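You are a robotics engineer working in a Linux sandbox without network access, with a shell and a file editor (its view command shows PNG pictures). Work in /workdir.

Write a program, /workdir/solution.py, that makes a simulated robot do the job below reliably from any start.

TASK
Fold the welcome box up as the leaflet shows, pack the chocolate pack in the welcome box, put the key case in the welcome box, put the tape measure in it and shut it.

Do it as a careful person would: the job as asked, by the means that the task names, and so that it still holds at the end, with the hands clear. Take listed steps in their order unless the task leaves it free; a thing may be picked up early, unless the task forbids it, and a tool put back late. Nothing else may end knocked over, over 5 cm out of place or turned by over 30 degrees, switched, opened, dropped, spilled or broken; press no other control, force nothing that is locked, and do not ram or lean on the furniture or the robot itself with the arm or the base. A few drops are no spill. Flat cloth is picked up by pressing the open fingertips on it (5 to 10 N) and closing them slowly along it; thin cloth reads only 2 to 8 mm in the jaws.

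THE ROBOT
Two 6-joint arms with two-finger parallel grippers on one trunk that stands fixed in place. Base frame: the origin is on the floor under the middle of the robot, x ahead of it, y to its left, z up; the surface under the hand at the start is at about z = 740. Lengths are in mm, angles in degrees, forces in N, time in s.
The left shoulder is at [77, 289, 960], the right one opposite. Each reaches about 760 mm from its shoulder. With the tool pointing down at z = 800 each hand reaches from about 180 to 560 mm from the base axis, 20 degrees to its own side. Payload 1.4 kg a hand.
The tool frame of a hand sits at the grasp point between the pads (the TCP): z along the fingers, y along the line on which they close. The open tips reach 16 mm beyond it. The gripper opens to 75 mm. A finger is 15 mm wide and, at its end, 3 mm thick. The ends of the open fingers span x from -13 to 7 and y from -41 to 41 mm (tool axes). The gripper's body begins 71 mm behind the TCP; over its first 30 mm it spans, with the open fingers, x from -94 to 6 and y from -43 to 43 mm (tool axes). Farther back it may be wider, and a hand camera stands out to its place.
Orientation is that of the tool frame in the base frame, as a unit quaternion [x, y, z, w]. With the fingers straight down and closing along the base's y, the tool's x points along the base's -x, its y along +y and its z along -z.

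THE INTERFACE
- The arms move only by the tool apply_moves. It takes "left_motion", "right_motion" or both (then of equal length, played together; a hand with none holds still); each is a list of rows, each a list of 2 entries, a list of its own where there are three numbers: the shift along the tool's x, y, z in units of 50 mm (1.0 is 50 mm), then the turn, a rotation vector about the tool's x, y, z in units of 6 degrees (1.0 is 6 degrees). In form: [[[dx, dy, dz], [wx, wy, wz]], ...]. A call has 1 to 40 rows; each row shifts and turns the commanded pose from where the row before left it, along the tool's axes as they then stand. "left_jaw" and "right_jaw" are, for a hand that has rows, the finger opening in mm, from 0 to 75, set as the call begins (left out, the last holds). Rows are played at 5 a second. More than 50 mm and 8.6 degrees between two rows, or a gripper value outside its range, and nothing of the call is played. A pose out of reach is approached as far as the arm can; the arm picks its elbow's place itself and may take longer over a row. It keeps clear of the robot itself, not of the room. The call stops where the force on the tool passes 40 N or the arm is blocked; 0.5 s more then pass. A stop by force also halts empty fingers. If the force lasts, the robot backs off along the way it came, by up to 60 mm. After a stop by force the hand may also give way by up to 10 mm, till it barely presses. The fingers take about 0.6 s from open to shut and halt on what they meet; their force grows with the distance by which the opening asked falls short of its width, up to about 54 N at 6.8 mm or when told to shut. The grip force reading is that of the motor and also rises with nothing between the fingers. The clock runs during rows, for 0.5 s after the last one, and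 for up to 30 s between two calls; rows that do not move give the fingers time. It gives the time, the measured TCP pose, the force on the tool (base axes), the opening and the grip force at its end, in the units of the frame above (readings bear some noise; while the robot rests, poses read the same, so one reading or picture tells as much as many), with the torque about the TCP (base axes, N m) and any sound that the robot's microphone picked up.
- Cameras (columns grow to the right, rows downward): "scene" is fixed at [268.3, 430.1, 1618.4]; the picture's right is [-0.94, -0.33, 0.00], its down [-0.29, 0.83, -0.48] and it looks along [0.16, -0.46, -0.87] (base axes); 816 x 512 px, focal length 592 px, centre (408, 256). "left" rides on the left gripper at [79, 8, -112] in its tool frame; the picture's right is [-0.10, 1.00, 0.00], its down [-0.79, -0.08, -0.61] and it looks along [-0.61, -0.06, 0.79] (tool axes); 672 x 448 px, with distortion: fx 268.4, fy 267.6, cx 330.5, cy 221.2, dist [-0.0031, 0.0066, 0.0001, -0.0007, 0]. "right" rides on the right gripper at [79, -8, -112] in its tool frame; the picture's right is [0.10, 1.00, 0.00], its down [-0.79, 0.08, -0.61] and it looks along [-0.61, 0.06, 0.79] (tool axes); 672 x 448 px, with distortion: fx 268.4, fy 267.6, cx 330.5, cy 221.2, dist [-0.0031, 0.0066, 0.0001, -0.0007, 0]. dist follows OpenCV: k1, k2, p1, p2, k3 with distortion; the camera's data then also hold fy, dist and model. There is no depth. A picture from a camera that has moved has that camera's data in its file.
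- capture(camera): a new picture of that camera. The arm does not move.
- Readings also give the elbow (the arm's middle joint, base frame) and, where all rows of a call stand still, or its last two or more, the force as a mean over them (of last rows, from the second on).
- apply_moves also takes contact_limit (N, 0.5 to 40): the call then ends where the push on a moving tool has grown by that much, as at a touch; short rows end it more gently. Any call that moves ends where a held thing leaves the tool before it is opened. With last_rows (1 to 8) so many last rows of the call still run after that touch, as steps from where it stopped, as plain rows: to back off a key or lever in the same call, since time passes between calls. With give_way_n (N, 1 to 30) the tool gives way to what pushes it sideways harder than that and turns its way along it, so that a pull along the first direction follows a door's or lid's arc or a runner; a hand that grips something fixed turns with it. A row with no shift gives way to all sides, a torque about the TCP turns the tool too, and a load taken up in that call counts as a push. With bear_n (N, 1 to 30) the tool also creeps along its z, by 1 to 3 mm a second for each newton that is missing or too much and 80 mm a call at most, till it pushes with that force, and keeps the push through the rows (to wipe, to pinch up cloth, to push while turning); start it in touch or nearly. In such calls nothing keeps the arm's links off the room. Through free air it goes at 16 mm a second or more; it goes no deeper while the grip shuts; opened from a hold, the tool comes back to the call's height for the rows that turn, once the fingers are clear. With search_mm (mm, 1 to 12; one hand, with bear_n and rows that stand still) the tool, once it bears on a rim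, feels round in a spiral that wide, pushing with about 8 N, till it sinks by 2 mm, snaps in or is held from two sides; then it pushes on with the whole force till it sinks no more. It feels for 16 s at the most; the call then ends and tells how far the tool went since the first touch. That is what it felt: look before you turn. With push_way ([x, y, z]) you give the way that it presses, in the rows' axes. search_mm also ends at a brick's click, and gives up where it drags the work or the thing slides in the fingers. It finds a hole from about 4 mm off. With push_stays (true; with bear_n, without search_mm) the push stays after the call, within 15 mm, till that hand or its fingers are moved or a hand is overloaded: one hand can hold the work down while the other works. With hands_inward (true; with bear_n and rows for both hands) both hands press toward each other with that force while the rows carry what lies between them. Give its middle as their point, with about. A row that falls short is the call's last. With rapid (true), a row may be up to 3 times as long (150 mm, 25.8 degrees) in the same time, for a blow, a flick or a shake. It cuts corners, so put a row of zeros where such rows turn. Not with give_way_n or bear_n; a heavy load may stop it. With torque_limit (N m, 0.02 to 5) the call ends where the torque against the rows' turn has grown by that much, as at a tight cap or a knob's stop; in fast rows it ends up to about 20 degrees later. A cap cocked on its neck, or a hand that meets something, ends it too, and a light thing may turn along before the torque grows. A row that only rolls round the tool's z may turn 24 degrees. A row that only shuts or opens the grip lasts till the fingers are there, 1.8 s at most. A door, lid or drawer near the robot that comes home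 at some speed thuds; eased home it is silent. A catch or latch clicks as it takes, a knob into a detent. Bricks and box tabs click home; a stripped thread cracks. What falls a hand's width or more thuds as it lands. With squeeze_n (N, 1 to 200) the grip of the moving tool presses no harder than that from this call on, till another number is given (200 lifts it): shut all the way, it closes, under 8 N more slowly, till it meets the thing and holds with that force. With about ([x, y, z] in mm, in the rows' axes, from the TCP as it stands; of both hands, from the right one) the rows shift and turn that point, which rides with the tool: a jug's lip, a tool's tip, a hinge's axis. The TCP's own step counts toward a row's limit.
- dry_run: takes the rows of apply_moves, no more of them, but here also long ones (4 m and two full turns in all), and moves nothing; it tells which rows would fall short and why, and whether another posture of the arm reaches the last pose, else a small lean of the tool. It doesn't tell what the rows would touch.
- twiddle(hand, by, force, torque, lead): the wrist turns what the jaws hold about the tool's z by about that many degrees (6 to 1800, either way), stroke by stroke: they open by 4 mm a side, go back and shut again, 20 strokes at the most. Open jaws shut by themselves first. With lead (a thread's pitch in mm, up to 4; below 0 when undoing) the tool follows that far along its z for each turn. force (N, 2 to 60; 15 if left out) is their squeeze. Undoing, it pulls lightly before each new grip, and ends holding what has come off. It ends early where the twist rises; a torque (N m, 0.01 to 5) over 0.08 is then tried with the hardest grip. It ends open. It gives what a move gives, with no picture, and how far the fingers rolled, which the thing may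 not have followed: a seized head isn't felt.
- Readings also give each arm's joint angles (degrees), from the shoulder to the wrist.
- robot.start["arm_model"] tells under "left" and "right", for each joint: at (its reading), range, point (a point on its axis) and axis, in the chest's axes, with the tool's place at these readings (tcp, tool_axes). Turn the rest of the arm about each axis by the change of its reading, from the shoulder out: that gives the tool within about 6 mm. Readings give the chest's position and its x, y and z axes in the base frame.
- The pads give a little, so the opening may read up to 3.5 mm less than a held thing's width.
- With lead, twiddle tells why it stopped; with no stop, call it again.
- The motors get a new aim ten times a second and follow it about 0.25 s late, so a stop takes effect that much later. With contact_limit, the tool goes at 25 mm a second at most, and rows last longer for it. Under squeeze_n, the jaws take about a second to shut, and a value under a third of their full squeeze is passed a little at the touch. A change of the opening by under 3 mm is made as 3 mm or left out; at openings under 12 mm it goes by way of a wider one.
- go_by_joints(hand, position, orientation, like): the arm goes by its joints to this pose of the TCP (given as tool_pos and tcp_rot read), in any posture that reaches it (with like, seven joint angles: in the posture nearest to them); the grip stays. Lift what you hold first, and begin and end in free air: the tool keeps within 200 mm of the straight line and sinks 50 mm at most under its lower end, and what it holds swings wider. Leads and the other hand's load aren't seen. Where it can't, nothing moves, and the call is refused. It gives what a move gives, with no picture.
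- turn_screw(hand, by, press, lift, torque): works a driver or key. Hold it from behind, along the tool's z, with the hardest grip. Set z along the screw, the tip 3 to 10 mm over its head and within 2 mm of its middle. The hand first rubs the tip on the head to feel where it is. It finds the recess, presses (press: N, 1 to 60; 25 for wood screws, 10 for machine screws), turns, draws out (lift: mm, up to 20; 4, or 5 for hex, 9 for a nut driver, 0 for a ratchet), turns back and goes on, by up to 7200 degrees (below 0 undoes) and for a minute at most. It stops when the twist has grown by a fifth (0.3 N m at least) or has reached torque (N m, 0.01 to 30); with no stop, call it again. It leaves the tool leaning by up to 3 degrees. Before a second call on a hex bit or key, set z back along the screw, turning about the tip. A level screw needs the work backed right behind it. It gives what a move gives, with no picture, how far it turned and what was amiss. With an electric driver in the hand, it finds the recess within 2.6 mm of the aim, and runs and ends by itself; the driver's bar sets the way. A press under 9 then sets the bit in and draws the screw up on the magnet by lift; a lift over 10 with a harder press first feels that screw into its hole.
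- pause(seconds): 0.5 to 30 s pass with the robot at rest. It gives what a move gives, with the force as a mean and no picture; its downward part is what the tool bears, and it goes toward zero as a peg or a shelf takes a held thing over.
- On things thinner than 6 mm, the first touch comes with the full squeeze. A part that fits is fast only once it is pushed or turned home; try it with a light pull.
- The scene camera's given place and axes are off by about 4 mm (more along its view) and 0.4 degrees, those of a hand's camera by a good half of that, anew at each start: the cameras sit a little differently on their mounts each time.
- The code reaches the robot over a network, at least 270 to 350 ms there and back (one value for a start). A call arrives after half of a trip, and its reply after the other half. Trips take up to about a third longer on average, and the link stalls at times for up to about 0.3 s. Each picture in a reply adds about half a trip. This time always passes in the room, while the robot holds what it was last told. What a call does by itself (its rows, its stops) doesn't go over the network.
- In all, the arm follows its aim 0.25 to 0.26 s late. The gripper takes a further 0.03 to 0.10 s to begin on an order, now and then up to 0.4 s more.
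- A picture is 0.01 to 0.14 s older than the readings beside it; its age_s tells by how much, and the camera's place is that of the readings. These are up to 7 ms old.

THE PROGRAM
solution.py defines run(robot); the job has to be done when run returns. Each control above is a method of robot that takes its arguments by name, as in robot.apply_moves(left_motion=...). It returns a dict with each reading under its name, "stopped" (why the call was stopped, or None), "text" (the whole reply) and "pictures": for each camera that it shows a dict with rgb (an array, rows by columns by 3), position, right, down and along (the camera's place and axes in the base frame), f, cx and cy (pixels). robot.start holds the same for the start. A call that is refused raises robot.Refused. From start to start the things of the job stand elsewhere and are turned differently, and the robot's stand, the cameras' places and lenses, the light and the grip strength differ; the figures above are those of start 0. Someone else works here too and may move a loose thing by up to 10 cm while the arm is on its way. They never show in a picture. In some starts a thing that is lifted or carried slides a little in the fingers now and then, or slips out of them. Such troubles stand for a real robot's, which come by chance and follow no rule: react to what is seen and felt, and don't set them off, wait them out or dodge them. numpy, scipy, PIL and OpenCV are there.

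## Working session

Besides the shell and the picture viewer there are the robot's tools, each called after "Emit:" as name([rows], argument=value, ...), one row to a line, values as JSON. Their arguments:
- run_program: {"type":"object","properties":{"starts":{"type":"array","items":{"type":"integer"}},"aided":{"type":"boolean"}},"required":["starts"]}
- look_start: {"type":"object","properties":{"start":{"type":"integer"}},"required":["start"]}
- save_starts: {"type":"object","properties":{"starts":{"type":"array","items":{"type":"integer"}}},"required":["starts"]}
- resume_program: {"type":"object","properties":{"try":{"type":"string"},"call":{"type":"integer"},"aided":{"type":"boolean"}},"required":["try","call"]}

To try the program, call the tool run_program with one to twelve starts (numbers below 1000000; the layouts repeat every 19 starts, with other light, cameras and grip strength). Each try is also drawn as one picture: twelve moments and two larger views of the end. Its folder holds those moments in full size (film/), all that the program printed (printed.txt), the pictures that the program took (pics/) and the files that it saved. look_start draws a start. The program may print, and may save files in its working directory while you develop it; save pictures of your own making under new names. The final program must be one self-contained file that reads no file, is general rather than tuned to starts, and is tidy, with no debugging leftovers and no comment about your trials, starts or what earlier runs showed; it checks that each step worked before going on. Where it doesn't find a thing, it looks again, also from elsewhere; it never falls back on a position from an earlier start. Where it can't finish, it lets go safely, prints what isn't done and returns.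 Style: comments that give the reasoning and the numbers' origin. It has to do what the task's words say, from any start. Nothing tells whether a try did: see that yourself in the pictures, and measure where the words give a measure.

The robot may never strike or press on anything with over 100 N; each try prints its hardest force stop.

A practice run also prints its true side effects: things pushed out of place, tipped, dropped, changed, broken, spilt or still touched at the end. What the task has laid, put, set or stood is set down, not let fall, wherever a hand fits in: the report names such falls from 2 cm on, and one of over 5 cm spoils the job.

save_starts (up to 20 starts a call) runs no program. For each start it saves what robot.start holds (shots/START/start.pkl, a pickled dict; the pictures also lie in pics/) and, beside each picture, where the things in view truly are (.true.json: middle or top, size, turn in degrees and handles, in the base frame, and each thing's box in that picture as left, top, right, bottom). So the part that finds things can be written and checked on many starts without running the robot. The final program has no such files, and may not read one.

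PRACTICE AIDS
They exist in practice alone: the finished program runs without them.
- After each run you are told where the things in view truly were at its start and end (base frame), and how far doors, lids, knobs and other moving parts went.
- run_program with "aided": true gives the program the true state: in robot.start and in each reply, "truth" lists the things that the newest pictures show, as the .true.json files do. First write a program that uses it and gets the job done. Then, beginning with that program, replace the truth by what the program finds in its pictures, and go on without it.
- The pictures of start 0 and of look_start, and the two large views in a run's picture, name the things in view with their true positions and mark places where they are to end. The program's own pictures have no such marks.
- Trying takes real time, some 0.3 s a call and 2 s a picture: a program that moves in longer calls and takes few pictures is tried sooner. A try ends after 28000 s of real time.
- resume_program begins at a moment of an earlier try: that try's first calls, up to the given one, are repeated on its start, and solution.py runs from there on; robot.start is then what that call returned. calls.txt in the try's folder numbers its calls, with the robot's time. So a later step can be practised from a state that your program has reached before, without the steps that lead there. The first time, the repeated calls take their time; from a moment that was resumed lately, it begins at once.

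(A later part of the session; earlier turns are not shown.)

```bash
cd /workdir; ls; ls dev dev/p; wc -l dev/p/*.py dev/stub.py; cat dev/build.sh
```

```text
__pycache__
dev
pics
runs
shots
solution.py
start0
dev:
arc.py
build.sh
clear.py
dbg.py
dry.py
e1.py
e10.py
e11.py
e12.py
e13.py
e14.py
e15.py
e16.py
e17.py
e18.py
e19.py
e2.py
e20.py
e21.py
e22.py
e23.py
e24.py
e25.py
e26.py
e27.py
e3.py
e4.py
e5.py
e6.py
e7.py
e8.py
e9.py
kin.py
last.sh
lib0.py
lid.sh
lidh.py
mont.py
p
p_old
rect.py
stub.py
t1.py
t10.py
t11.py
t12.py
t13.py
t14.py
t15.py
t2.py
t3.py
t4.py
t5.py
t6.py
t7.py
t8.py
t9.py
vis0.py

dev/p:
10_geom.py
20_arm.py
30_blank.py
40_vision.py
45_fingers.py
50_rig.py
55_frames.py
60_survey.py
70_slide.py
75_across.py
80_walls.py
85_items.py
90_lid.py
99_run.py
   94 dev/p/10_geom.py
  116 dev/p/20_arm.py
   76 dev/p/30_blank.py
  126 dev/p/40_vision.py
   29 dev/p/45_fingers.py
  281 dev/p/50_rig.py
   51 dev/p/55_frames.py
   48 dev/p/60_survey.py
   80 dev/p/70_slide.py
  114 dev/p/75_across.py
  192 dev/p/80_walls.py
  188 dev/p/85_items.py
  170 dev/p/90_lid.py
   90 dev/p/99_run.py
   50 dev/stub.py
 1705 total
#!/bin/bash
# build.sh experiment.py [checkpoint.pkl]
cd /workdir
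cat dev/p/*.py dev/dbg.py $1 > solution.py
if [ -n "$2" ]; then echo "CKPT='$(base64 -w0 $2)'" >> solution.py; python3 -c "import pickle;print('resume at call',pickle.load(open('$2','rb'))['n'])"; fi
python3 -m py_compile solution.py
```

```bash
cd /workdir; cat dev/p/10_geom.py dev/p/20_arm.py dev/p/30_blank.py
```

```text
import re

import cv2
import numpy as np
from scipy import ndimage
from scipy.optimize import least_squares
from scipy.spatial.transform import Rotation

HANDS = ("left", "right")
SIDE = {"left": 1, "right": -1}
OTHER = {"left": "right", "right": "left"}
TABLE = 740.0   # height of the table; the calibration ties both arms to this plane
CARD = 2.7      # thickness of the card
TIP = np.array([-0.5, 0.0, 15.5])   # the middle of the shut fingertips' end, in the tool frame
UP = np.array([0.0, 0.0, 1.0])


class Snag(Exception):
    """A step went wrong; the hands back off, look and try again."""


class GiveUp(Exception):
    """A step could not be done in several tries."""


# ---------------------------------------------------------------- poses as 4 x 4 matrices

def pose(position=(0, 0, 0), rotation=None):
    T = np.eye(4)
    T[:3, 3] = position
    if rotation is not None:
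        T[:3, :3] = rotation
    return T


def turn(vector):
    """The rotation matrix of a rotation vector in degrees."""
    v = np.radians(np.asarray(vector, float))
    angle = np.sqrt(v @ v)
    if angle < 1e-12:
        return np.eye(3)
    x, y, z = v / angle
    K = np.array([[0, -z, y], [z, 0, -x], [-y, x, 0]])
    return np.eye(3) + np.sin(angle) * K + (1 - np.cos(angle)) * K @ K


def turn_of(R):
    """The rotation vector, in degrees, of a rotation matrix."""
    return np.degrees(cv2.Rodrigues(np.ascontiguousarray(R))[0].ravel()) if np.trace(R) < 2.9 else \
        np.degrees(np.array([R[2, 1] - R[1, 2], R[0, 2] - R[2, 0], R[1, 0] - R[0, 1]]) * (9 - np.trace(R)) / 12)


def inv(T):
    return pose(-T[:3, :3].T @ T[:3, 3], T[:3, :3].T)


def carry(T, points):
    return np.asarray(points, float) @ T[:3, :3].T + T[:3, 3]


def small(six):
    """A pose from three shifts and a rotation vector."""
    return pose(six[:3], turn(six[3:]))


def gap(A, B):
    """B as seen from A, as three shifts and a rotation vector."""
    D = inv(A) @ B
    return np.r_[D[:3, 3], turn_of(D[:3, :3])]


def between(A, B, t):
    return A @ small(t * gap(A, B))


def unit(v):
    v = np.asarray(v, float)
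    return v / np.linalg.norm(v)


def sind(angle):
    return np.sin(np.radians(angle))


def cosd(angle):
    return np.cos(np.radians(angle))


DOWN = np.diag([-1.0, 1.0, -1.0])


def attitude(yaw=0.0, pitch=0.0, roll=0.0):
    """A hand that faces `yaw`, its fingers swung from straight down by `pitch` to its front and `roll` to its left."""
    return turn([0, 0, yaw]) @ turn([roll, 0, 0]) @ turn([0, -pitch, 0]) @ DOWN


# ---------------------------------------------------------------- the arms and their hidden errors

JOINTS = [0, 1, 3, 4, 5, 6]     # the third of the seven listed joints is a fixed dummy
# What a joint lags behind its aim through friction (degrees), as measured in free moves.
JOINT_LAG = np.array([0.08, 0.40, 0.40, 0.28, 0.24, 0.22])
# How far a joint gives per N m (degrees); the readings' torque against the lag shows 80 and 10 N m per radian.
JOINT_GIVE = np.degrees(1 / np.array([80, 80, 80, 10, 10, 10]))
# Spread of an arm's hidden errors: joint zeros, mount of the arm, mount of the hand, sag per N m.
ARM_SPREAD = np.r_[[1.2, 2.5, 2.5, 2.5, 1.5, 2.5], [5] * 3, [0.7] * 3, [2] * 3, [0.5] * 3, [0.01, 0.15, 0.2, 0.6, 0.6, 0.6]]
ARM_STATES = len(ARM_SPREAD)


class Arm:
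    """Kinematics of one arm. `errors` turn what the motors read into where the hand truly is."""

    def __init__(self, model, chest):
        self.zero = np.array(model["at"])[JOINTS]
        self.limits = np.array(model["range"])[JOINTS]
        self.points = carry(chest, np.array(model["point"])[JOINTS])
        self.axes = np.array([unit(chest[:3, :3] @ a) for a in np.array(model["axis"])[JOINTS]])
        self.tool = chest @ pose(model["tcp"], Rotation.from_matrix(np.array(model["tool_axes"]).T).as_matrix())

    def forward(self, q):
        """The tool's pose and each joint's point and axis."""
        R, t, points, axes = np.eye(3), np.zeros(3), [], []
        for point, axis, angle in zip(self.points, self.axes, q - self.zero):
            points.append(R @ point + t)
            axes.append(R @ axis)
            step = turn(axis * angle)
            t, R = t + R @ (point - step @ point), R @ step
        return pose(t, R) @ self.tool, np.array(points), np.array(axes)

    def inverse(self, T, q):
        """Joint angles for a pose, starting from q, and their distance from the nearest stop (below 0: out of reach)."""
        q = np.array(q, float)
        for _ in range(40):
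            now, points, axes = self.forward(q)
            miss = np.r_[T[:3, 3] - now[:3, 3], 200 * np.radians(turn_of(T[:3, :3] @ now[:3, :3].T))]
            if miss @ miss < 4e-4:
                return q, min((q - self.limits[:, 0]).min(), (self.limits[:, 1] - q).min())
            J = np.vstack([np.cross(axes, now[:3, 3] - points).T, 200 * axes.T])
            step = np.degrees(np.linalg.solve(J.T @ J + 4 * np.eye(6), J.T @ miss))
            q += step * min(1, 20 / abs(step).max())
            q[5] = (q[5] + 180) % 360 - 180
        return q, -99.0

    def giving(self, q):
        """How far the command must lead each joint (degrees) per newton that the fingertips push along x, y and z."""
        T, points, axes = self.forward(q)
        return JOINT_GIVE[:, None] * np.cross(axes, carry(T, TIP) - points) / 1000

    def weight(self, q):
        """Rough torque of the arm's own weight at each joint (N m), from guessed link masses."""
        T, p, axes = self.forward(q)
        masses = np.array([0, 1.4, 1.0, 0.45, 0.4, 0.7])
        middles = np.array([p[0], (p[1] + p[2]) / 2, (p[2] + p[3]) / 2, p[4], p[5], 0.8 * p[5] + 0.2 * T[:3, 3]])
        levers = np.array([masses[i:] @ (middles[i:] - p[i]) for i in range(6)])
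        return (np.cross(levers, [0, 0, -9.81e-3]) * axes).sum(1)

    def mount(self, errors):
        return pose(self.points[0]) @ small(errors[6:12]) @ pose(-self.points[0])

    def true_pose(self, q, errors, weight=None):
        weight = self.weight(q) if weight is None else weight
        return self.mount(errors) @ self.forward(q + errors[:6] + errors[18:] * weight)[0] @ small(errors[12:18])

    def aim(self, T, q, errors):
        """The motor angles that truly bring the hand to T, and their distance from the stops."""
        bent, reach = self.inverse(inv(self.mount(errors)) @ T @ inv(small(errors[12:18])), q + errors[:6])
        q = bent - errors[:6]
        q = q - errors[18:] * self.weight(q)
        return q, -99.0 if reach == -99.0 else min((q - self.limits[:, 0]).min(), (self.limits[:, 1] - q).min())


class Belief:
    """A Kalman filter over both arms' hidden errors, the scene camera's error and the box's place."""

    PART = {"left": slice(0, ARM_STATES), "right": slice(ARM_STATES, 2 * ARM_STATES),
            "scene": slice(2 * ARM_STATES, 2 * ARM_STATES + 6), "box": slice(2 * ARM_STATES + 6, 2 * ARM_STATES + 9)}

    def __init__(self):
        spread = np.r_[ARM_SPREAD, ARM_SPREAD, [4, 4, 6, 0.4, 0.4, 0.4], [30, 30, 10]]
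        self.mean = np.zeros(len(spread))
        self.cov = np.diag(spread ** 2)

    def box(self, mean=None):
        """The box's frame: origin on the table under the middle of its floor, x to its back wall, y to its left."""
        x, y, yaw = (self.mean if mean is None else mean)[self.PART["box"]]
        return pose([x, y, TABLE], turn([0, 0, yaw]))

    def box_moved(self, shift, angle, to=None):
        """Forget the box's place by so many mm and degrees; `to` is where it is thought to be now."""
        part = self.PART["box"]
        self.cov[part, part] += np.diag([shift, shift, angle]) ** 2.0
        if to is not None:
            self.mean[part] = to

    def linear(self, predict, parts):
        """A predicted pose and how it changes with the states of the named parts."""
        T = predict(self.mean)
        H = np.zeros((6, len(self.mean)))
        for part in parts:
            for i in range(self.PART[part].start, self.PART[part].stop):
                nudged = self.mean.copy()
                nudged[i] += 0.05
                H[:, i] = gap(T, predict(nudged)) / 0.05
        return T, H

    def learn(self, H, prior, change, posterior):
        """Take over a fit that moved a predicted pose by `change` and shrank its covariance to `posterior`."""
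        gain = self.cov @ H.T @ np.linalg.inv(prior)
        self.mean = self.mean + gain @ change
        self.cov = self.cov - gain @ (prior - posterior) @ gain.T
        self.cov = (self.cov + self.cov.T) / 2


# ---------------------------------------------------------------- the box's panels

# Each panel of the blank: its parent, a point and the direction of its crease (turning about it folds the panel up),
# and its outline, all in the box's frame with the blank flat. Measured from rectified pictures and fitted to 0.3 mm.
# An outline point marked True begins a cut edge that shows against the table.
def _left_panels():
    return {
        "front ear": ("front", (0, 100), (1, 0), [(-62.5, 100, False), (-62.5, 154.7, True), (-110, 154.7, True),
                                                  (-122.7, 131, True), (-125.9, 100, False)]),
        "back ear": ("back", (0, 100), (1, 0), [(125.9, 100, True), (122.7, 131, True), (110, 154.7, True),
                                                (62.5, 154.7, False), (62.5, 100, False)]),
        "outer": ("floor", (0, 103), (1, 0), [(60, 103, False), (60, 157, True), (60, 172.5, False), (-60, 172.5, True),
                                              (-60, 157, False), (-60, 103, False)]),
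        "top": ("outer", (0, 172.5), (1, 0), [(56, 172.5, False), (56, 179.2, False), (-56, 179.2, False),
                                              (-56, 172.5, False)]),
        "inner": ("top", (0, 179.2), (1, 0), [(55.6, 179.2, True), (53, 245.5, True), (42, 245.5, False), (20, 245.5, True),
                                              (-20, 245.5, False), (-42, 245.5, True), (-53, 245.5, True),
                                              (-55.6, 179.2, False)]),
        "wing": ("lid", (0, 92.5), (1, 0), [(235.3, 92.5, True), (214.4, 152.1, True), (177.4, 152.1, True),
                                            (166, 143.4, True), (155, 134.6, True), (140.2, 119, True), (132.5, 104, False),
                                            (131, 92.5, False)]),
    }


PANELS = {
    "floor": (None, None, None, [(59.3, -103, False), (59.3, 103, False), (-59.3, 103, False), (-59.3, -103, False)]),
    "front": ("floor", (-59.3, 0), (0, 1), [(-59.3, -100, False), (-59.3, 100, False), (-127.5, 100, True), (-127.5, 11, False),
                                            (-118, 5, False), (-118, -5, False), (-127.5, -11, True), (-127.5, -100, False)]),
    "back": ("floor", (59.3, 0), (0, -1), [(127.8, -100, False), (127.8, 100, False), (59.3, 100, False), (59.3, -100, False)]),
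    "lid": ("back", (127.8, 0), (0, -1), [(241.5, -92.5, False), (241.5, 92.5, False), (127.8, 92.5, False),
                                          (127.8, -92.5, False)]),
    "tuck": ("lid", (241.5, 0), (0, -1), [(241.5, -87.6, True), (282.4, -87.6, True), (291, -86, True), (298, -81.4, True),
                                          (302.7, -74.4, True), (304.5, -66, True), (304.5, 66, True), (302.7, 74.4, True),
                                          (298, 81.4, True), (291, 86, True), (282.4, 87.6, True), (241.5, 87.6, False)]),
}
for _name, (_parent, _point, _axis, _line) in _left_panels().items():
    _own = _parent in ("outer", "top")
    PANELS["left " + _name] = ("left " * _own + _parent, _point, _axis, _line)
    # Mirrored and run through backwards, so that every outline goes anticlockwise.
    PANELS["right " + _name] = ("right " * _own + _parent, (0, -_point[1]), (-1, 0),
                                [(x, -y, _line[i - 1][2]) for i, (x, y, _) in reversed(list(enumerate(_line)))])
CREASES = [name for name in PANELS if name != "floor"]
HALF_DEPTH, HALF_WIDTH, WALL = 59.3, 103.0, 68.5     # from the floor's middle to its creases; the walls' height
LID, TUCK = 113.7, 63.0                              # from crease to crease or end
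SIDE_FLAP = 142.5                                    # outer wall, top and inner wall together


def panel_poses(angles):
    """Where each panel lies in the box's frame when the creases stand at `angles` (degrees, 0 if not named)."""
    poses = {}
    for name, (parent, point, axis, _) in PANELS.items():
        if parent is None:
            poses[name] = np.eye(4)
        else:
            hinge = np.array([*point, CARD / 2])
            R = turn(np.array([*axis, 0.0]) * angles.get(name, 0.0))
            poses[name] = poses[parent] @ pose(hinge - R @ hinge, R)
    return poses


def edge_points(names, step=5.0, every=False):
    """Points on the panels' cut edges (on all edges with `every`), the outward direction at each and its panel."""
    points, outward, owners = [], [], []
    for name in names:
        line = PANELS[name][3]
        for a, b in zip(line, line[1:] + line[:1]):
            if a[2] or every:
                along = np.array([b[0] - a[0], b[1] - a[1], 0.0])
                count = max(1, int(np.linalg.norm(along) / step))
                for t in (np.arange(count) + 0.5) / count:
                    points.append(np.array([a[0], a[1], CARD]) + t * along)
                    outward.append(unit([along[1], -along[0], 0]))
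                    owners.append(name)
    return np.array(points), np.array(outward), np.array(owners)
```

```bash
cd /workdir; cat dev/p/40_vision.py dev/p/45_fingers.py
```

```text
# ---------------------------------------------------------------- pictures

# The hand cameras' nominal mounts in the tool frame (shift and rotation vector, from the pictures' data).
CAMERA_MOUNT = {"left": small([79.3, 7.9, -112.7, -28.43, -31.38, 91.74]),
                "right": small([79.6, -7.7, -111.9, -30.55, -27.76, 81.08])}
# Straight stretches of an open finger's outline as its own camera sees it (tool frame; mean fit over 38 pictures).
FINGER_OUTLINE = [((5.2, 40.5, 15.8), (5.2, 45.4, -10.6)), ((5.2, 45.2, -10.6), (5.2, 60.6, -47.2)),
                  ((-9.2, 37.5, 11.8), (-32.1, 37.5, -22.2)), ((5.2, 38.0, 15.1), (5.2, 40.0, 15.1))]


class Picture:
    """A picture with its lens. Points go in and out in the camera's frame (x right, y down, z along)."""

    def __init__(self, name, data):
        self.name = name
        self.rgb = cv2.GaussianBlur(np.asarray(data["rgb"], np.float32), (0, 0), 0.7)
        axes = Rotation.from_matrix(np.c_[data["right"], data["down"], data["along"]]).as_matrix()
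        self.given = pose(data["position"], axes)
        self.focal = np.array([data["f"], data.get("fy", data["f"])])
        self.centre = np.array([data["cx"], data["cy"]]) - 0.5     # to the middles of the pixels
        self.lens = data.get("dist", [0] * 5)
        self.bright = self.rgb.sum(2) + 30
        self.tint = self.rgb[..., 2] - self.rgb[..., 0]            # blue less red: high on the card, low on the table
        self.blue = self.tint / self.bright

    def _distort(self, xy):
        k1, k2, p1, p2, _ = self.lens
        x, y = xy[..., 0], xy[..., 1]
        r2 = np.minimum(x * x + y * y, 4)
        radial = 1 + k1 * r2 + k2 * r2 * r2
        return np.stack([x * radial + 2 * p1 * x * y + p2 * (r2 + 2 * x * x),
                         y * radial + p1 * (r2 + 2 * y * y) + 2 * p2 * x * y], -1)

    def pixels(self, points):
        return self.centre + self.focal * self._distort(points[..., :2] / np.maximum(points[..., 2:], 1e-3))

    def rays(self, pixels):
        seen = (np.asarray(pixels, float) - self.centre) / self.focal
        xy = seen
        for _ in range(4):
            xy = xy + seen - self._distort(xy)
        return np.concatenate([xy, np.ones_like(xy[..., :1])], -1)

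    def sample(self, layer, pixels):
        pixels = np.clip(pixels, -9, 9999).astype(np.float32)
        return cv2.remap(layer, pixels[..., 0], pixels[..., 1], cv2.INTER_LINEAR, borderValue=(np.nan,) * 3)

    def from_above(self, camera, layer, height, xs, ys):
        """A layer of the picture drawn on the level plane at `height`, one row for each x and one column for each y."""
        grid = np.stack(np.broadcast_arrays(xs[:, None], ys[None, :], height), -1)
        return self.sample(layer, self.pixels(carry(inv(camera), grid)))


def find_card_edges(picture, at, across, reach):
    """Along each line through `at`, the offset in pixels of the sharpest step from blue card to table, or NaN."""
    offsets = np.arange(-reach - 4, reach + 4.1, 0.5)
    lines = at[:, None] + offsets[None, :, None] * across[:, None]
    tint, blue, bright = (picture.sample(layer, lines) for layer in (picture.tint, picture.blue, picture.bright))
    fits = (blue[:, 2:-14] > 0.12) & (blue[:, 16:] < 0.03) & (bright[:, 16:] > 1.1 * bright[:, 2:-14])
    step = np.nan_to_num(np.where(fits, tint[:, 7:-9] - tint[:, 9:-7], 0))
    best, rows = step.argmax(1), np.arange(len(step))
    k = np.clip(best, 1, step.shape[1] - 2)
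    before, peak, after = step[rows, k - 1], step[rows, k], step[rows, k + 1]
    fine = np.clip((before - after) / (2 * (before - 2 * peak + after) - 1e-9), -0.5, 0.5)
    return np.where((peak > 5) & (best == k), offsets[8:-8][k] + 0.5 * fine, np.nan)


def fit_flat_edges(picture, predicted, prior, points, outward):
    """Fit the camera's pose in the box's frame to edge points of the card.

    Gives the change from the predicted pose, its covariance and the number of points that fit."""
    whiten = np.linalg.inv(np.linalg.cholesky(prior))
    along = np.cross([0, 0, 1], outward)
    change, cov = np.zeros(6), prior

    def pixels(change, places):
        return picture.pixels(carry(inv(predicted @ small(change)), places))

    doubt = np.sqrt(np.diag(prior)[:3].max()) + 5 * np.sqrt(np.diag(prior)[3:].max())
    for reach in [r for r in (45, 25, 12) if r < 4 * doubt + 9] + [6, 3, 3]:
        at = pixels(change, points)
        tangent = pixels(change, points + along) - at
        across = tangent[:, ::-1] * [1, -1] / (np.linalg.norm(tangent, axis=1, keepdims=True) + 1e-9)
        across *= np.sign(((pixels(change, points + outward) - at) * across).sum(1))[:, None]
        found = find_card_edges(picture, at, across, reach)
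        good = np.isfinite(found)
        if good.sum() < 12:
            return np.zeros(6), prior, 0
        goal = (at * across).sum(1)[good] + found[good]

        def misses(change):
            return (pixels(change, points[good]) * across[good]).sum(1) - goal

        # Iteratively reweighted least squares; neighbouring points err alike, so each counts as 1.2 px of noise.
        for _ in range(5):
            miss = misses(change)
            J = np.stack([misses(change + 0.01 * e) - miss for e in np.eye(6)], 1) / 0.01
            weight = 1 / (1 + (miss / max(0.5, reach / 4, 1.5 * np.median(abs(miss)))) ** 2) / max(1.2, reach / 3) ** 2
            cov = np.linalg.inv(J.T @ (weight[:, None] * J) + whiten.T @ whiten)
            change = change - cov @ (J.T @ (weight * miss) + whiten.T @ whiten @ change)
    return change, cov, int((abs(misses(change)) < 1.0).sum())


def find_blank(picture, camera):
    """The flat blank's place (x, y, yaw) in a scene picture, by matching its shape at every turn, and the match's worth."""
    cell = 4.0
    xs, ys = np.arange(-250, 1100, cell), np.arange(-800, 800, cell)
    blue = picture.from_above(camera, picture.blue, TABLE + CARD, xs, ys)
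    bright = picture.from_above(camera, picture.bright, TABLE + CARD, xs, ys)
    # Card counts for, bare table against; the grey arms and what is out of view say nothing.
    evidence = np.where(blue > 0.15, 1.0, np.where((blue < -0.025) & (bright > 150), -1.0, 0.0)).astype(np.float32)
    half = 86
    best = (-np.inf, None)
    for yaw in range(-180, 180, 3):
        shape = np.zeros((2 * half + 1,) * 2, np.uint8)
        for _, _, _, line in PANELS.values():
            corners = np.array([p[:2] for p in line]) @ turn([0, 0, yaw])[:2, :2].T
            cv2.fillPoly(shape, [np.round(corners[:, ::-1] / cell + half).astype(np.int32)], 1)
        rim = cv2.dilate(shape, np.ones((9, 9))) - shape
        score = cv2.matchTemplate(evidence, shape.astype(np.float32) - rim, cv2.TM_CCORR) / shape.sum()
        row, column = np.unravel_index(score.argmax(), score.shape)
        if score[row, column] > best[0]:
            best = (score[row, column], np.array([xs[row + half], ys[column + half], yaw], float))
    return best[1], best[0]


def fit_fingers(picture):
    """How far a hand's camera sits from its nominal mount, from the outline of its open fingers; None if unclear."""
    mount = CAMERA_MOUNT[picture.name]
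    ends = np.array([np.array([a, b]) * [1, side, 1] for a, b in FINGER_OUTLINE for side in (1, -1)])
    shares = np.linspace(0.15, 0.85, 8)[:, None, None]
    points = (ends[:, 0] + shares * (ends[:, 1] - ends[:, 0])).reshape(-1, 3)
    ahead = (ends[:, 0] + (shares + 0.05) * (ends[:, 1] - ends[:, 0])).reshape(-1, 3)

    def pixels(shift, places=points):
        return picture.pixels(carry(inv(pose(shift) @ mount), places))

    tangent = pixels(np.zeros(3), ahead) - pixels(np.zeros(3))
    across = tangent[:, ::-1] * [1, -1] / np.linalg.norm(tangent, axis=1, keepdims=True)
    offsets = np.arange(-32, 32.1, 0.25)
    colours = picture.sample(picture.rgb, pixels(np.zeros(3))[:, None] + offsets[None, :, None] * across[:, None])
    sharp = np.linalg.norm(np.gradient(colours, axis=1), axis=2)
    sharp /= sharp.max(1, keepdims=True) + 2
    # Search the mount's tolerance for the shift that lays the most outline on sharp edges: coarse, then fine.
    shift, rows = np.zeros(3), np.arange(len(points))
    for step in (1.0, 0.25, 0.06):
        grid = np.stack(np.meshgrid(*[np.arange(-7, 8) * step] * 3), -1).reshape(-1, 3)
        base = ((pixels(shift) - pixels(np.zeros(3))) * across).sum(1)
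        J = np.stack([((pixels(shift + e) - pixels(shift)) * across).sum(1) for e in np.eye(3)])
        index = np.clip(np.round((base + grid @ J + 32) * 4).astype(int), 0, len(offsets) - 1)
        score = ndimage.gaussian_filter1d(sharp, 4 * step + 1, axis=1)[rows, index].mean(1)
        shift = shift + grid[score.argmax()]
    return shift if score.max() > 0.45 else None
```

```bash
cd /workdir; cat dev/p/50_rig.py dev/p/55_frames.py
```

```text
# ---------------------------------------------------------------- moving the hands by their true poses

ROW_TIME = 0.2


def tip_at(point, rotation, on_tool=TIP):
    """The tool pose that puts a point of the tool on `point`."""
    return pose(np.asarray(point, float) - rotation @ on_tool, rotation)


class Rig:
    """Both arms and the cameras. Poses are true ones; the hidden errors and the joints' friction are made up for."""

    def __init__(self, robot):
        self.robot, self.reply = robot, robot.start
        axes = Rotation.from_matrix(np.array(self.reply["chest axes"]).T).as_matrix()
        self.arms = {h: Arm(self.reply["arm_model"][h], pose(self.reply["chest position"], axes)) for h in HANDS}
        self.belief = Belief()
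        self.camera = dict(CAMERA_MOUNT)
        self.wanted, self.lead, self.command, self.goal, self.push = {}, {}, {}, {}, {}
        self.clicks, self.astray, self.holder = 0, True, None
        self.locked = dict.fromkeys(HANDS, 0)           # clicks heard from each side wall's tabs
        self.angles = dict.fromkeys(CREASES, 0.0)       # the creases as last seen, or as a step should have left them
        self.regain()

    def errors(self, hand, mean=None):
        return (self.belief.mean if mean is None else mean)[Belief.PART[hand]]

    def read_pose(self, hand):
        return pose(self.reply[hand + "_tool_pos"], Rotation.from_quat(self.reply[hand + "_tcp_rot"]).as_matrix())

    def joints(self, hand, read=None):
        """Motor angles, from the tool's pose because that reads finer than the angles do."""
        listed = np.array(self.reply[hand + "_joint angles"])[JOINTS]
        return self.arms[hand].inverse(self.read_pose(hand) if read is None else read, listed)[0]

    def where(self, hand):
        return self.arms[hand].true_pose(self.joints(hand), self.errors(hand))

    def force(self, hand):
        return np.array(self.reply[hand + "_force"], float)

    def width(self, hand):
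        return self.reply[hand + "_grip_width"]

    def take_over(self, hand):
        """Rows are steps from the commanded pose, which no reading tells: set it to where the hand is."""
        try:
            self.reply = self.robot.go_by_joints(hand=hand, position=list(self.reply[hand + "_tool_pos"]),
                                                 orientation=list(self.reply[hand + "_tcp_rot"]),
                                                 like=list(self.reply[hand + "_joint angles"]))
        except self.robot.Refused:
            pass
        self.rest(hand)

    def rest(self, hand):
        self.command[hand], self.wanted[hand] = self.read_pose(hand), self.joints(hand)
        self.lead[hand], self.goal[hand], self.push[hand] = np.zeros(6), self.where(hand), np.zeros(3)

    def tip(self, hand):
        return carry(self.where(hand), TIP)

    def load(self, hand):
        """The force that the fingertips put on what they touch, from how far the joints lag their command."""
        q = self.joints(hand)
        lag = self.arms[hand].inverse(self.command[hand], q)[0] - q - self.lead[hand]
        return np.linalg.lstsq(self.arms[hand].giving(q) / JOINT_LAG[:, None], lag / JOINT_LAG, rcond=None)[0]

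    def firmer(self, hand):
        """The push that would have kept the fingertips on their goal against what they meet now."""
        q = self.joints(hand)
        T, points, axes = self.arms[hand].forward(q)
        soft = np.cross(axes, carry(T, TIP) - points).T @ np.radians(self.arms[hand].giving(q))
        return self.push[hand] + np.linalg.solve(soft, carry(self.goal[hand], TIP) - self.tip(hand))

    def reach(self, hand, poses):
        """The least distance of any joint from its stop over these poses (degrees; below 0: out of reach)."""
        q, least = self.wanted[hand], np.inf
        for T in poses:
            q, room = self.arms[hand].aim(T, q, self.errors(hand))
            least = min(least, room)
            if room < 0:
                break
        return least

    def eased(self, hand, T, room=6.0):
        """The pose with its tips swung away from the shoulder just far enough to keep every joint `room` from its stop."""
        tip = carry(T, TIP)
        axis = unit(np.cross(tip - self.arms[hand].points[0], UP))
        for angle in range(0, 61, 4):
            swung = tip_at(tip, turn(angle * axis) @ T[:3, :3])
            if self.posture(hand, swung)[1] > room:
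                return swung
        return T

    def posture(self, hand, T):
        """Motor angles for a pose, found from the rest posture turned toward it, and their distance from the stops."""
        arm = self.arms[hand]
        was, now = arm.tool[:3, 3] - arm.points[0], T[:3, 3] - arm.points[0]
        q = arm.zero + [np.degrees(np.arctan2(np.cross(was, now) @ arm.axes[0], was[:2] @ now[:2])), 20, -10, -30, 0, 0]
        seed, _, axes = arm.forward(q)
        roll = turn_of(T[:3, :3] @ seed[:3, :3].T) @ axes[5]
        return arm.aim(T, q + [0, 0, 0, 0, 0, roll], self.errors(hand))

    def way(self, hand, T, start=None):
        """Poses up to T with the tips on a straight line and the wrist's joints turning evenly, clear of their stops."""
        start = self.goal[hand] if start is None else start
        first, last = self.posture(hand, start)[0], self.posture(hand, T)[0]
        poses = []
        for t in np.linspace(0, 1, 7)[1:-1]:
            even = self.arms[hand].true_pose(first + t * (last - first), self.errors(hand))
            straight = tip_at((1 - t) * carry(start, TIP) + t * carry(T, TIP), even[:3, :3])
            poses.append(self.eased(hand, straight, 3))
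        return poses + [T]

    def _aim(self, hand, q):
        """The pose to command for motor angles q: they need a lead for the joints' friction and for the push."""
        arm = self.arms[hand]
        self.wanted[hand] = q
        return arm.forward(q + self.lead[hand] + arm.giving(q) @ self.push[hand])[0]

    def _play(self, aims, jaws, holding=False, **options):
        """Play lists of commanded poses. A stop by force, or by the loss of what a hand is `holding`, is a snag."""
        count = max(len(a) for a in aims.values())
        moving, stops = {*aims, *jaws}, 0
        aims = {h: aims.get(h, [self.command[h]] * count) for h in HANDS}
        done = 0
        while done < count:
            rows, ends = {h: [] for h in HANDS}, []
            while done + len(ends) < count and len(rows["left"]) < 32:
                starts, goals = dict(self.command), {h: aims[h][done + len(ends)] for h in HANDS}
                gaps = np.array([gap(starts[h], goals[h]) for h in HANDS])
                # A row may shift by 50 mm and turn by 8.6 degrees.
                parts = int(max(np.linalg.norm(gaps[:, :3], axis=1).max() / 45, np.linalg.norm(gaps[:, 3:], axis=1).max() / 8)) + 1
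                for hand in HANDS:
                    for part in range(parts):
                        T = between(starts[hand], goals[hand], (part + 1) / parts)
                        step, self.command[hand] = gap(self.command[hand], T), T
                        rows[hand].append([(step[:3] / 50).tolist(), (step[3:] / 6).tolist()])
                ends.append(len(rows["left"]))
            self.hear(self.robot.apply_moves(**{h + "_motion": rows[h] for h in moving},
                                             **{h + "_jaw": float(w) for h, w in jaws.items()}, **options))
            stopped = self.reply["stopped"]
            if not stopped and "out of reach" in self.reply["text"]:
                stopped = "an arm fell short of its pose"
            if not stopped:
                done += len(ends)
                continue
            # Any stop sets both commands to the measured poses. Card that slides between the fingers is taken for
            # a thing lost; that is no reason to end the move.
            self.astray, stops = True, stops + 1
            row = re.search(r"row (\d+)", stopped)
            if "left the tool" not in stopped or holding or stops > 6:
                for hand in HANDS:
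                    self.rest(hand)
                raise Snag(stopped)
            self.command, moving = {h: self.read_pose(h) for h in HANDS}, set(HANDS)
            done += min(np.searchsorted(ends, int(row.group(1))), len(ends) - 1) if row else len(ends) - 1

    def hear(self, reply):
        self.reply = reply
        self.clicks += str(reply.get("heard")).count("click")

    def wait(self, seconds):
        self.hear(self.robot.pause(seconds=seconds))

    def regain(self):
        """With both hands in free air, make the commanded poses known again after a stop."""
        if self.astray:
            for hand in HANDS:
                self.take_over(hand)
            self.astray = False

    def move(self, paths, speed=120.0, jaws=None, wait=0, push=None, **options):
        """Take each hand through its poses (lists of equal length, passed together) at `speed` mm/s.

        `push` gives the force that a hand's tips are to exert, for the last pose or for each; it lasts until it is changed."""
        jaws, push = jaws or {}, push or {}
        paths = {h: [self.goal[h]] + (list(p) if isinstance(p, list) else [p]) for h, p in paths.items()}
        legs = max([len(p) for p in paths.values()], default=2 if push else 0)
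        braced = self.holder and OTHER[self.holder] in push and self.holder not in push
        paths.update({h: [self.goal[h]] * legs for h in (HANDS if braced else push) if h not in paths})
        forces = {}
        for hand in paths:
            asked = np.array(push.get(hand, self.push[hand]), float)
            forces[hand] = np.linspace(self.push[hand], asked, legs) if asked.ndim == 1 else np.vstack([self.push[hand], asked])
        if braced:
            # The hand that holds the box down takes half of the other's level push; the table's friction takes the rest.
            forces[self.holder][1:, :2] = -0.5 * forces[OTHER[self.holder]][1:, :2]
        dense = {h: [] for h in paths}
        for leg in range(1, legs):
            gaps = np.array([gap(p[leg - 1], p[leg]) for p in paths.values()])
            shift, angle = np.linalg.norm(gaps[:, :3], axis=1).max(), np.linalg.norm(gaps[:, 3:], axis=1).max()
            rise = max(np.linalg.norm(f[leg] - f[leg - 1]) for f in forces.values())
            # A turn counts as 3 mm a degree. A row may turn 8.6 degrees at most, and each newton turns it by up to 1.5.
            count = int(np.ceil(max(max(shift, 3 * angle) / (speed * ROW_TIME), (angle + 1.5 * rise) / 6.5, 1e-6)))
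            for hand, path in paths.items():
                f = forces[hand]
                dense[hand] += [(between(path[leg - 1], path[leg], t), f[leg - 1] + t * (f[leg] - f[leg - 1]))
                                for t in np.arange(1, count + 1) / count]
        angles = {}
        for hand, stations in dense.items():
            q, angles[hand] = self.wanted[hand], []
            for T, _ in stations:
                q, room = self.arms[hand].aim(T, q, self.errors(hand))
                if room < 0.5:
                    raise Snag(f"the {hand} hand cannot reach {np.round(T[:3, 3])} (joints {np.round(q)})")
                angles[hand].append(q)
        aims = {}
        for hand, qs in angles.items():
            aims[hand] = []
            for q, (_, force) in zip(qs, dense[hand]):
                self.lead[hand] = np.clip(self.lead[hand] + 3 * (q - self.wanted[hand]), -JOINT_LAG, JOINT_LAG)
                self.push[hand] = force
                aims[hand].append(self._aim(hand, q))
            self.goal[hand] = paths[hand][-1]
        aims = {h: aims.get(h) or [self.command[h]] for h in {*aims, *jaws}}
        count = max(len(a) for a in aims.values()) + wait
        self._play({h: (a + a[-1:] * count)[:count] for h, a in aims.items()}, jaws, **options)

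    def travel(self, stops, speed=180.0, **options):
        """Take the hands through free air by way of their stops."""
        paths = {}
        for hand, poses in stops.items():
            poses = poses if isinstance(poses, list) else [poses]
            paths[hand] = [T for start, end in zip([self.goal[hand]] + poses, poses) for T in self.way(hand, end, start)]
        count = max(len(p) for p in paths.values())
        self.move({h: (p + p[-1:] * count)[:count] for h, p in paths.items()}, speed, **options)

    def hold_down(self, hand, T, newtons):
        """Set shut fingertips on the box's floor at T, from just above, and keep them pressed there."""
        self.move({hand: T}, 40)
        self.move({}, push={hand: -newtons * UP})
        self.holder = hand

    def let_up(self):
        hand, self.holder = self.holder, None
        self.move({}, push={hand: np.zeros(3)})

    def settle(self, *hands, within=0.8):
        """Nudge free hands until the readings put them on their goals."""
        for _ in range(3):
            off = [h for h in hands if np.linalg.norm(gap(self.goal[h], self.where(h))[:3]) > within]
            if not off:
                return
            aims = {}
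            for hand in off:
                q = self.arms[hand].aim(self.goal[hand], self.wanted[hand], self.errors(hand))[0]
                miss, lead = q - self.joints(hand), self.lead[hand]
                # A joint that must turn back first has to cross its friction band.
                back = (miss * lead < 0) & (abs(miss) > 0.08)
                self.lead[hand] = np.clip(np.where(back, 0.7 * np.sign(miss) * JOINT_LAG, lead + 0.8 * miss), -1.5, 1.5)
                aims[hand] = [self._aim(hand, q)]
            self._play(aims, {})

    def look(self, name):
        return Picture(name, self.robot.capture(camera=name)["pictures"][name])

    def viewpoint(self, picture):
        """A function from the filter's state to the true pose of the camera that took a picture."""
        if picture.name == "scene":
            return lambda mean: picture.given @ small(mean[Belief.PART["scene"]])
        hand, arm = picture.name, self.arms[picture.name]
        q = self.joints(hand, picture.given @ inv(CAMERA_MOUNT[hand]))
        weight = arm.weight(q)
        return lambda mean: arm.true_pose(q, self.errors(hand, mean), weight) @ self.camera[hand]

    def sight_blank(self, picture, panels=PANELS):
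        """Learn from the edges of panels that lie flat. Gives the number of edge points that fit."""
        camera = self.viewpoint(picture)
        T, H = self.belief.linear(lambda mean: inv(self.belief.box(mean)) @ camera(mean), [picture.name, "box"])
        # Play in the joints shifts a hand's camera by about 0.7 mm and 0.15 degrees from picture to picture.
        play = [0.01] * 6 if picture.name == "scene" else [0.7] * 3 + [0.15] * 3
        prior = H @ self.belief.cov @ H.T + np.diag(play) ** 2
        change, cov, count = fit_flat_edges(picture, T, prior, *edge_points(panels)[:2])
        if count >= 25:
            self.belief.learn(H, prior, change, cov)
        self.last_fit = change
        return count


# ---------------------------------------------------------------- poses tied to the box

def place_of(B):
    return np.array([B[0, 3], B[1, 3], np.degrees(np.arctan2(B[1, 0], B[0, 0]))])


def box_at(place):
    return pose([place[0], place[1], TABLE], turn([0, 0, place[2]]))


def sided(hand, point, yaw=0.0, pitch=0.0, elevation=90.0):
    """The tips at `point`. The figures are those for the left hand; for the right one they are mirrored."""
    side = SIDE[hand]
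    return tip_at([point[0], side * point[1], point[2]], attitude(side * yaw, pitch, side * (elevation - 90)))


def inbox(rig, hand, *figures):
    return rig.belief.box() @ sided(hand, *figures)


def box_vector(rig, hand, vector):
    return rig.belief.box()[:3, :3] @ (np.asarray(vector, float) * [1, SIDE[hand], 1])


def lookout(rig, hand):
    """Where a hand waits between steps: clear of the box in any state, its camera seeing the box between the fingers."""
    return pose(rig.belief.box()[:3, 3]) @ sided(hand, (-40, 250, 195), -75, 22)


def inspect(rig):
    """Look at the box from both sides to learn its place and the angles of its creases."""
    rig.travel({hand: lookout(rig, hand) for hand in HANDS}, jaws=dict.fromkeys(HANDS, 75), wait=1)
    rig.regain()
    fit_box(rig, [rig.look(hand) for hand in HANDS])
    state(rig, 'inspected', [])  # dev


def back_off(rig):
    """After a snag: stop pushing, let go, and draw each hand back along its fingers till it is above the box."""
    rig.holder = None
    rig.move({}, push=dict.fromkeys(HANDS, np.zeros(3)))
    rig.move({}, jaws={h: min(75, rig.width(h) + 14) for h in HANDS}, wait=3, squeeze_n=200)
    for hand in HANDS:
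        T = rig.goal[hand]
        if np.linalg.norm(gap(T, lookout(rig, hand))[:3]) > 40:
            rise = max(TABLE + 250 - T[2, 3], 0)
            drawn = [T @ pose([0, 0, -d]) for d in (25, 50, 75)]
            above = [pose(t * max(rise + 75 * T[2, 2], 0) * UP) @ drawn[-1] for t in (0.3, 0.6, 1)]
            rig.move({hand: [rig.eased(hand, P, 4) for P in drawn + above]}, 100)
```

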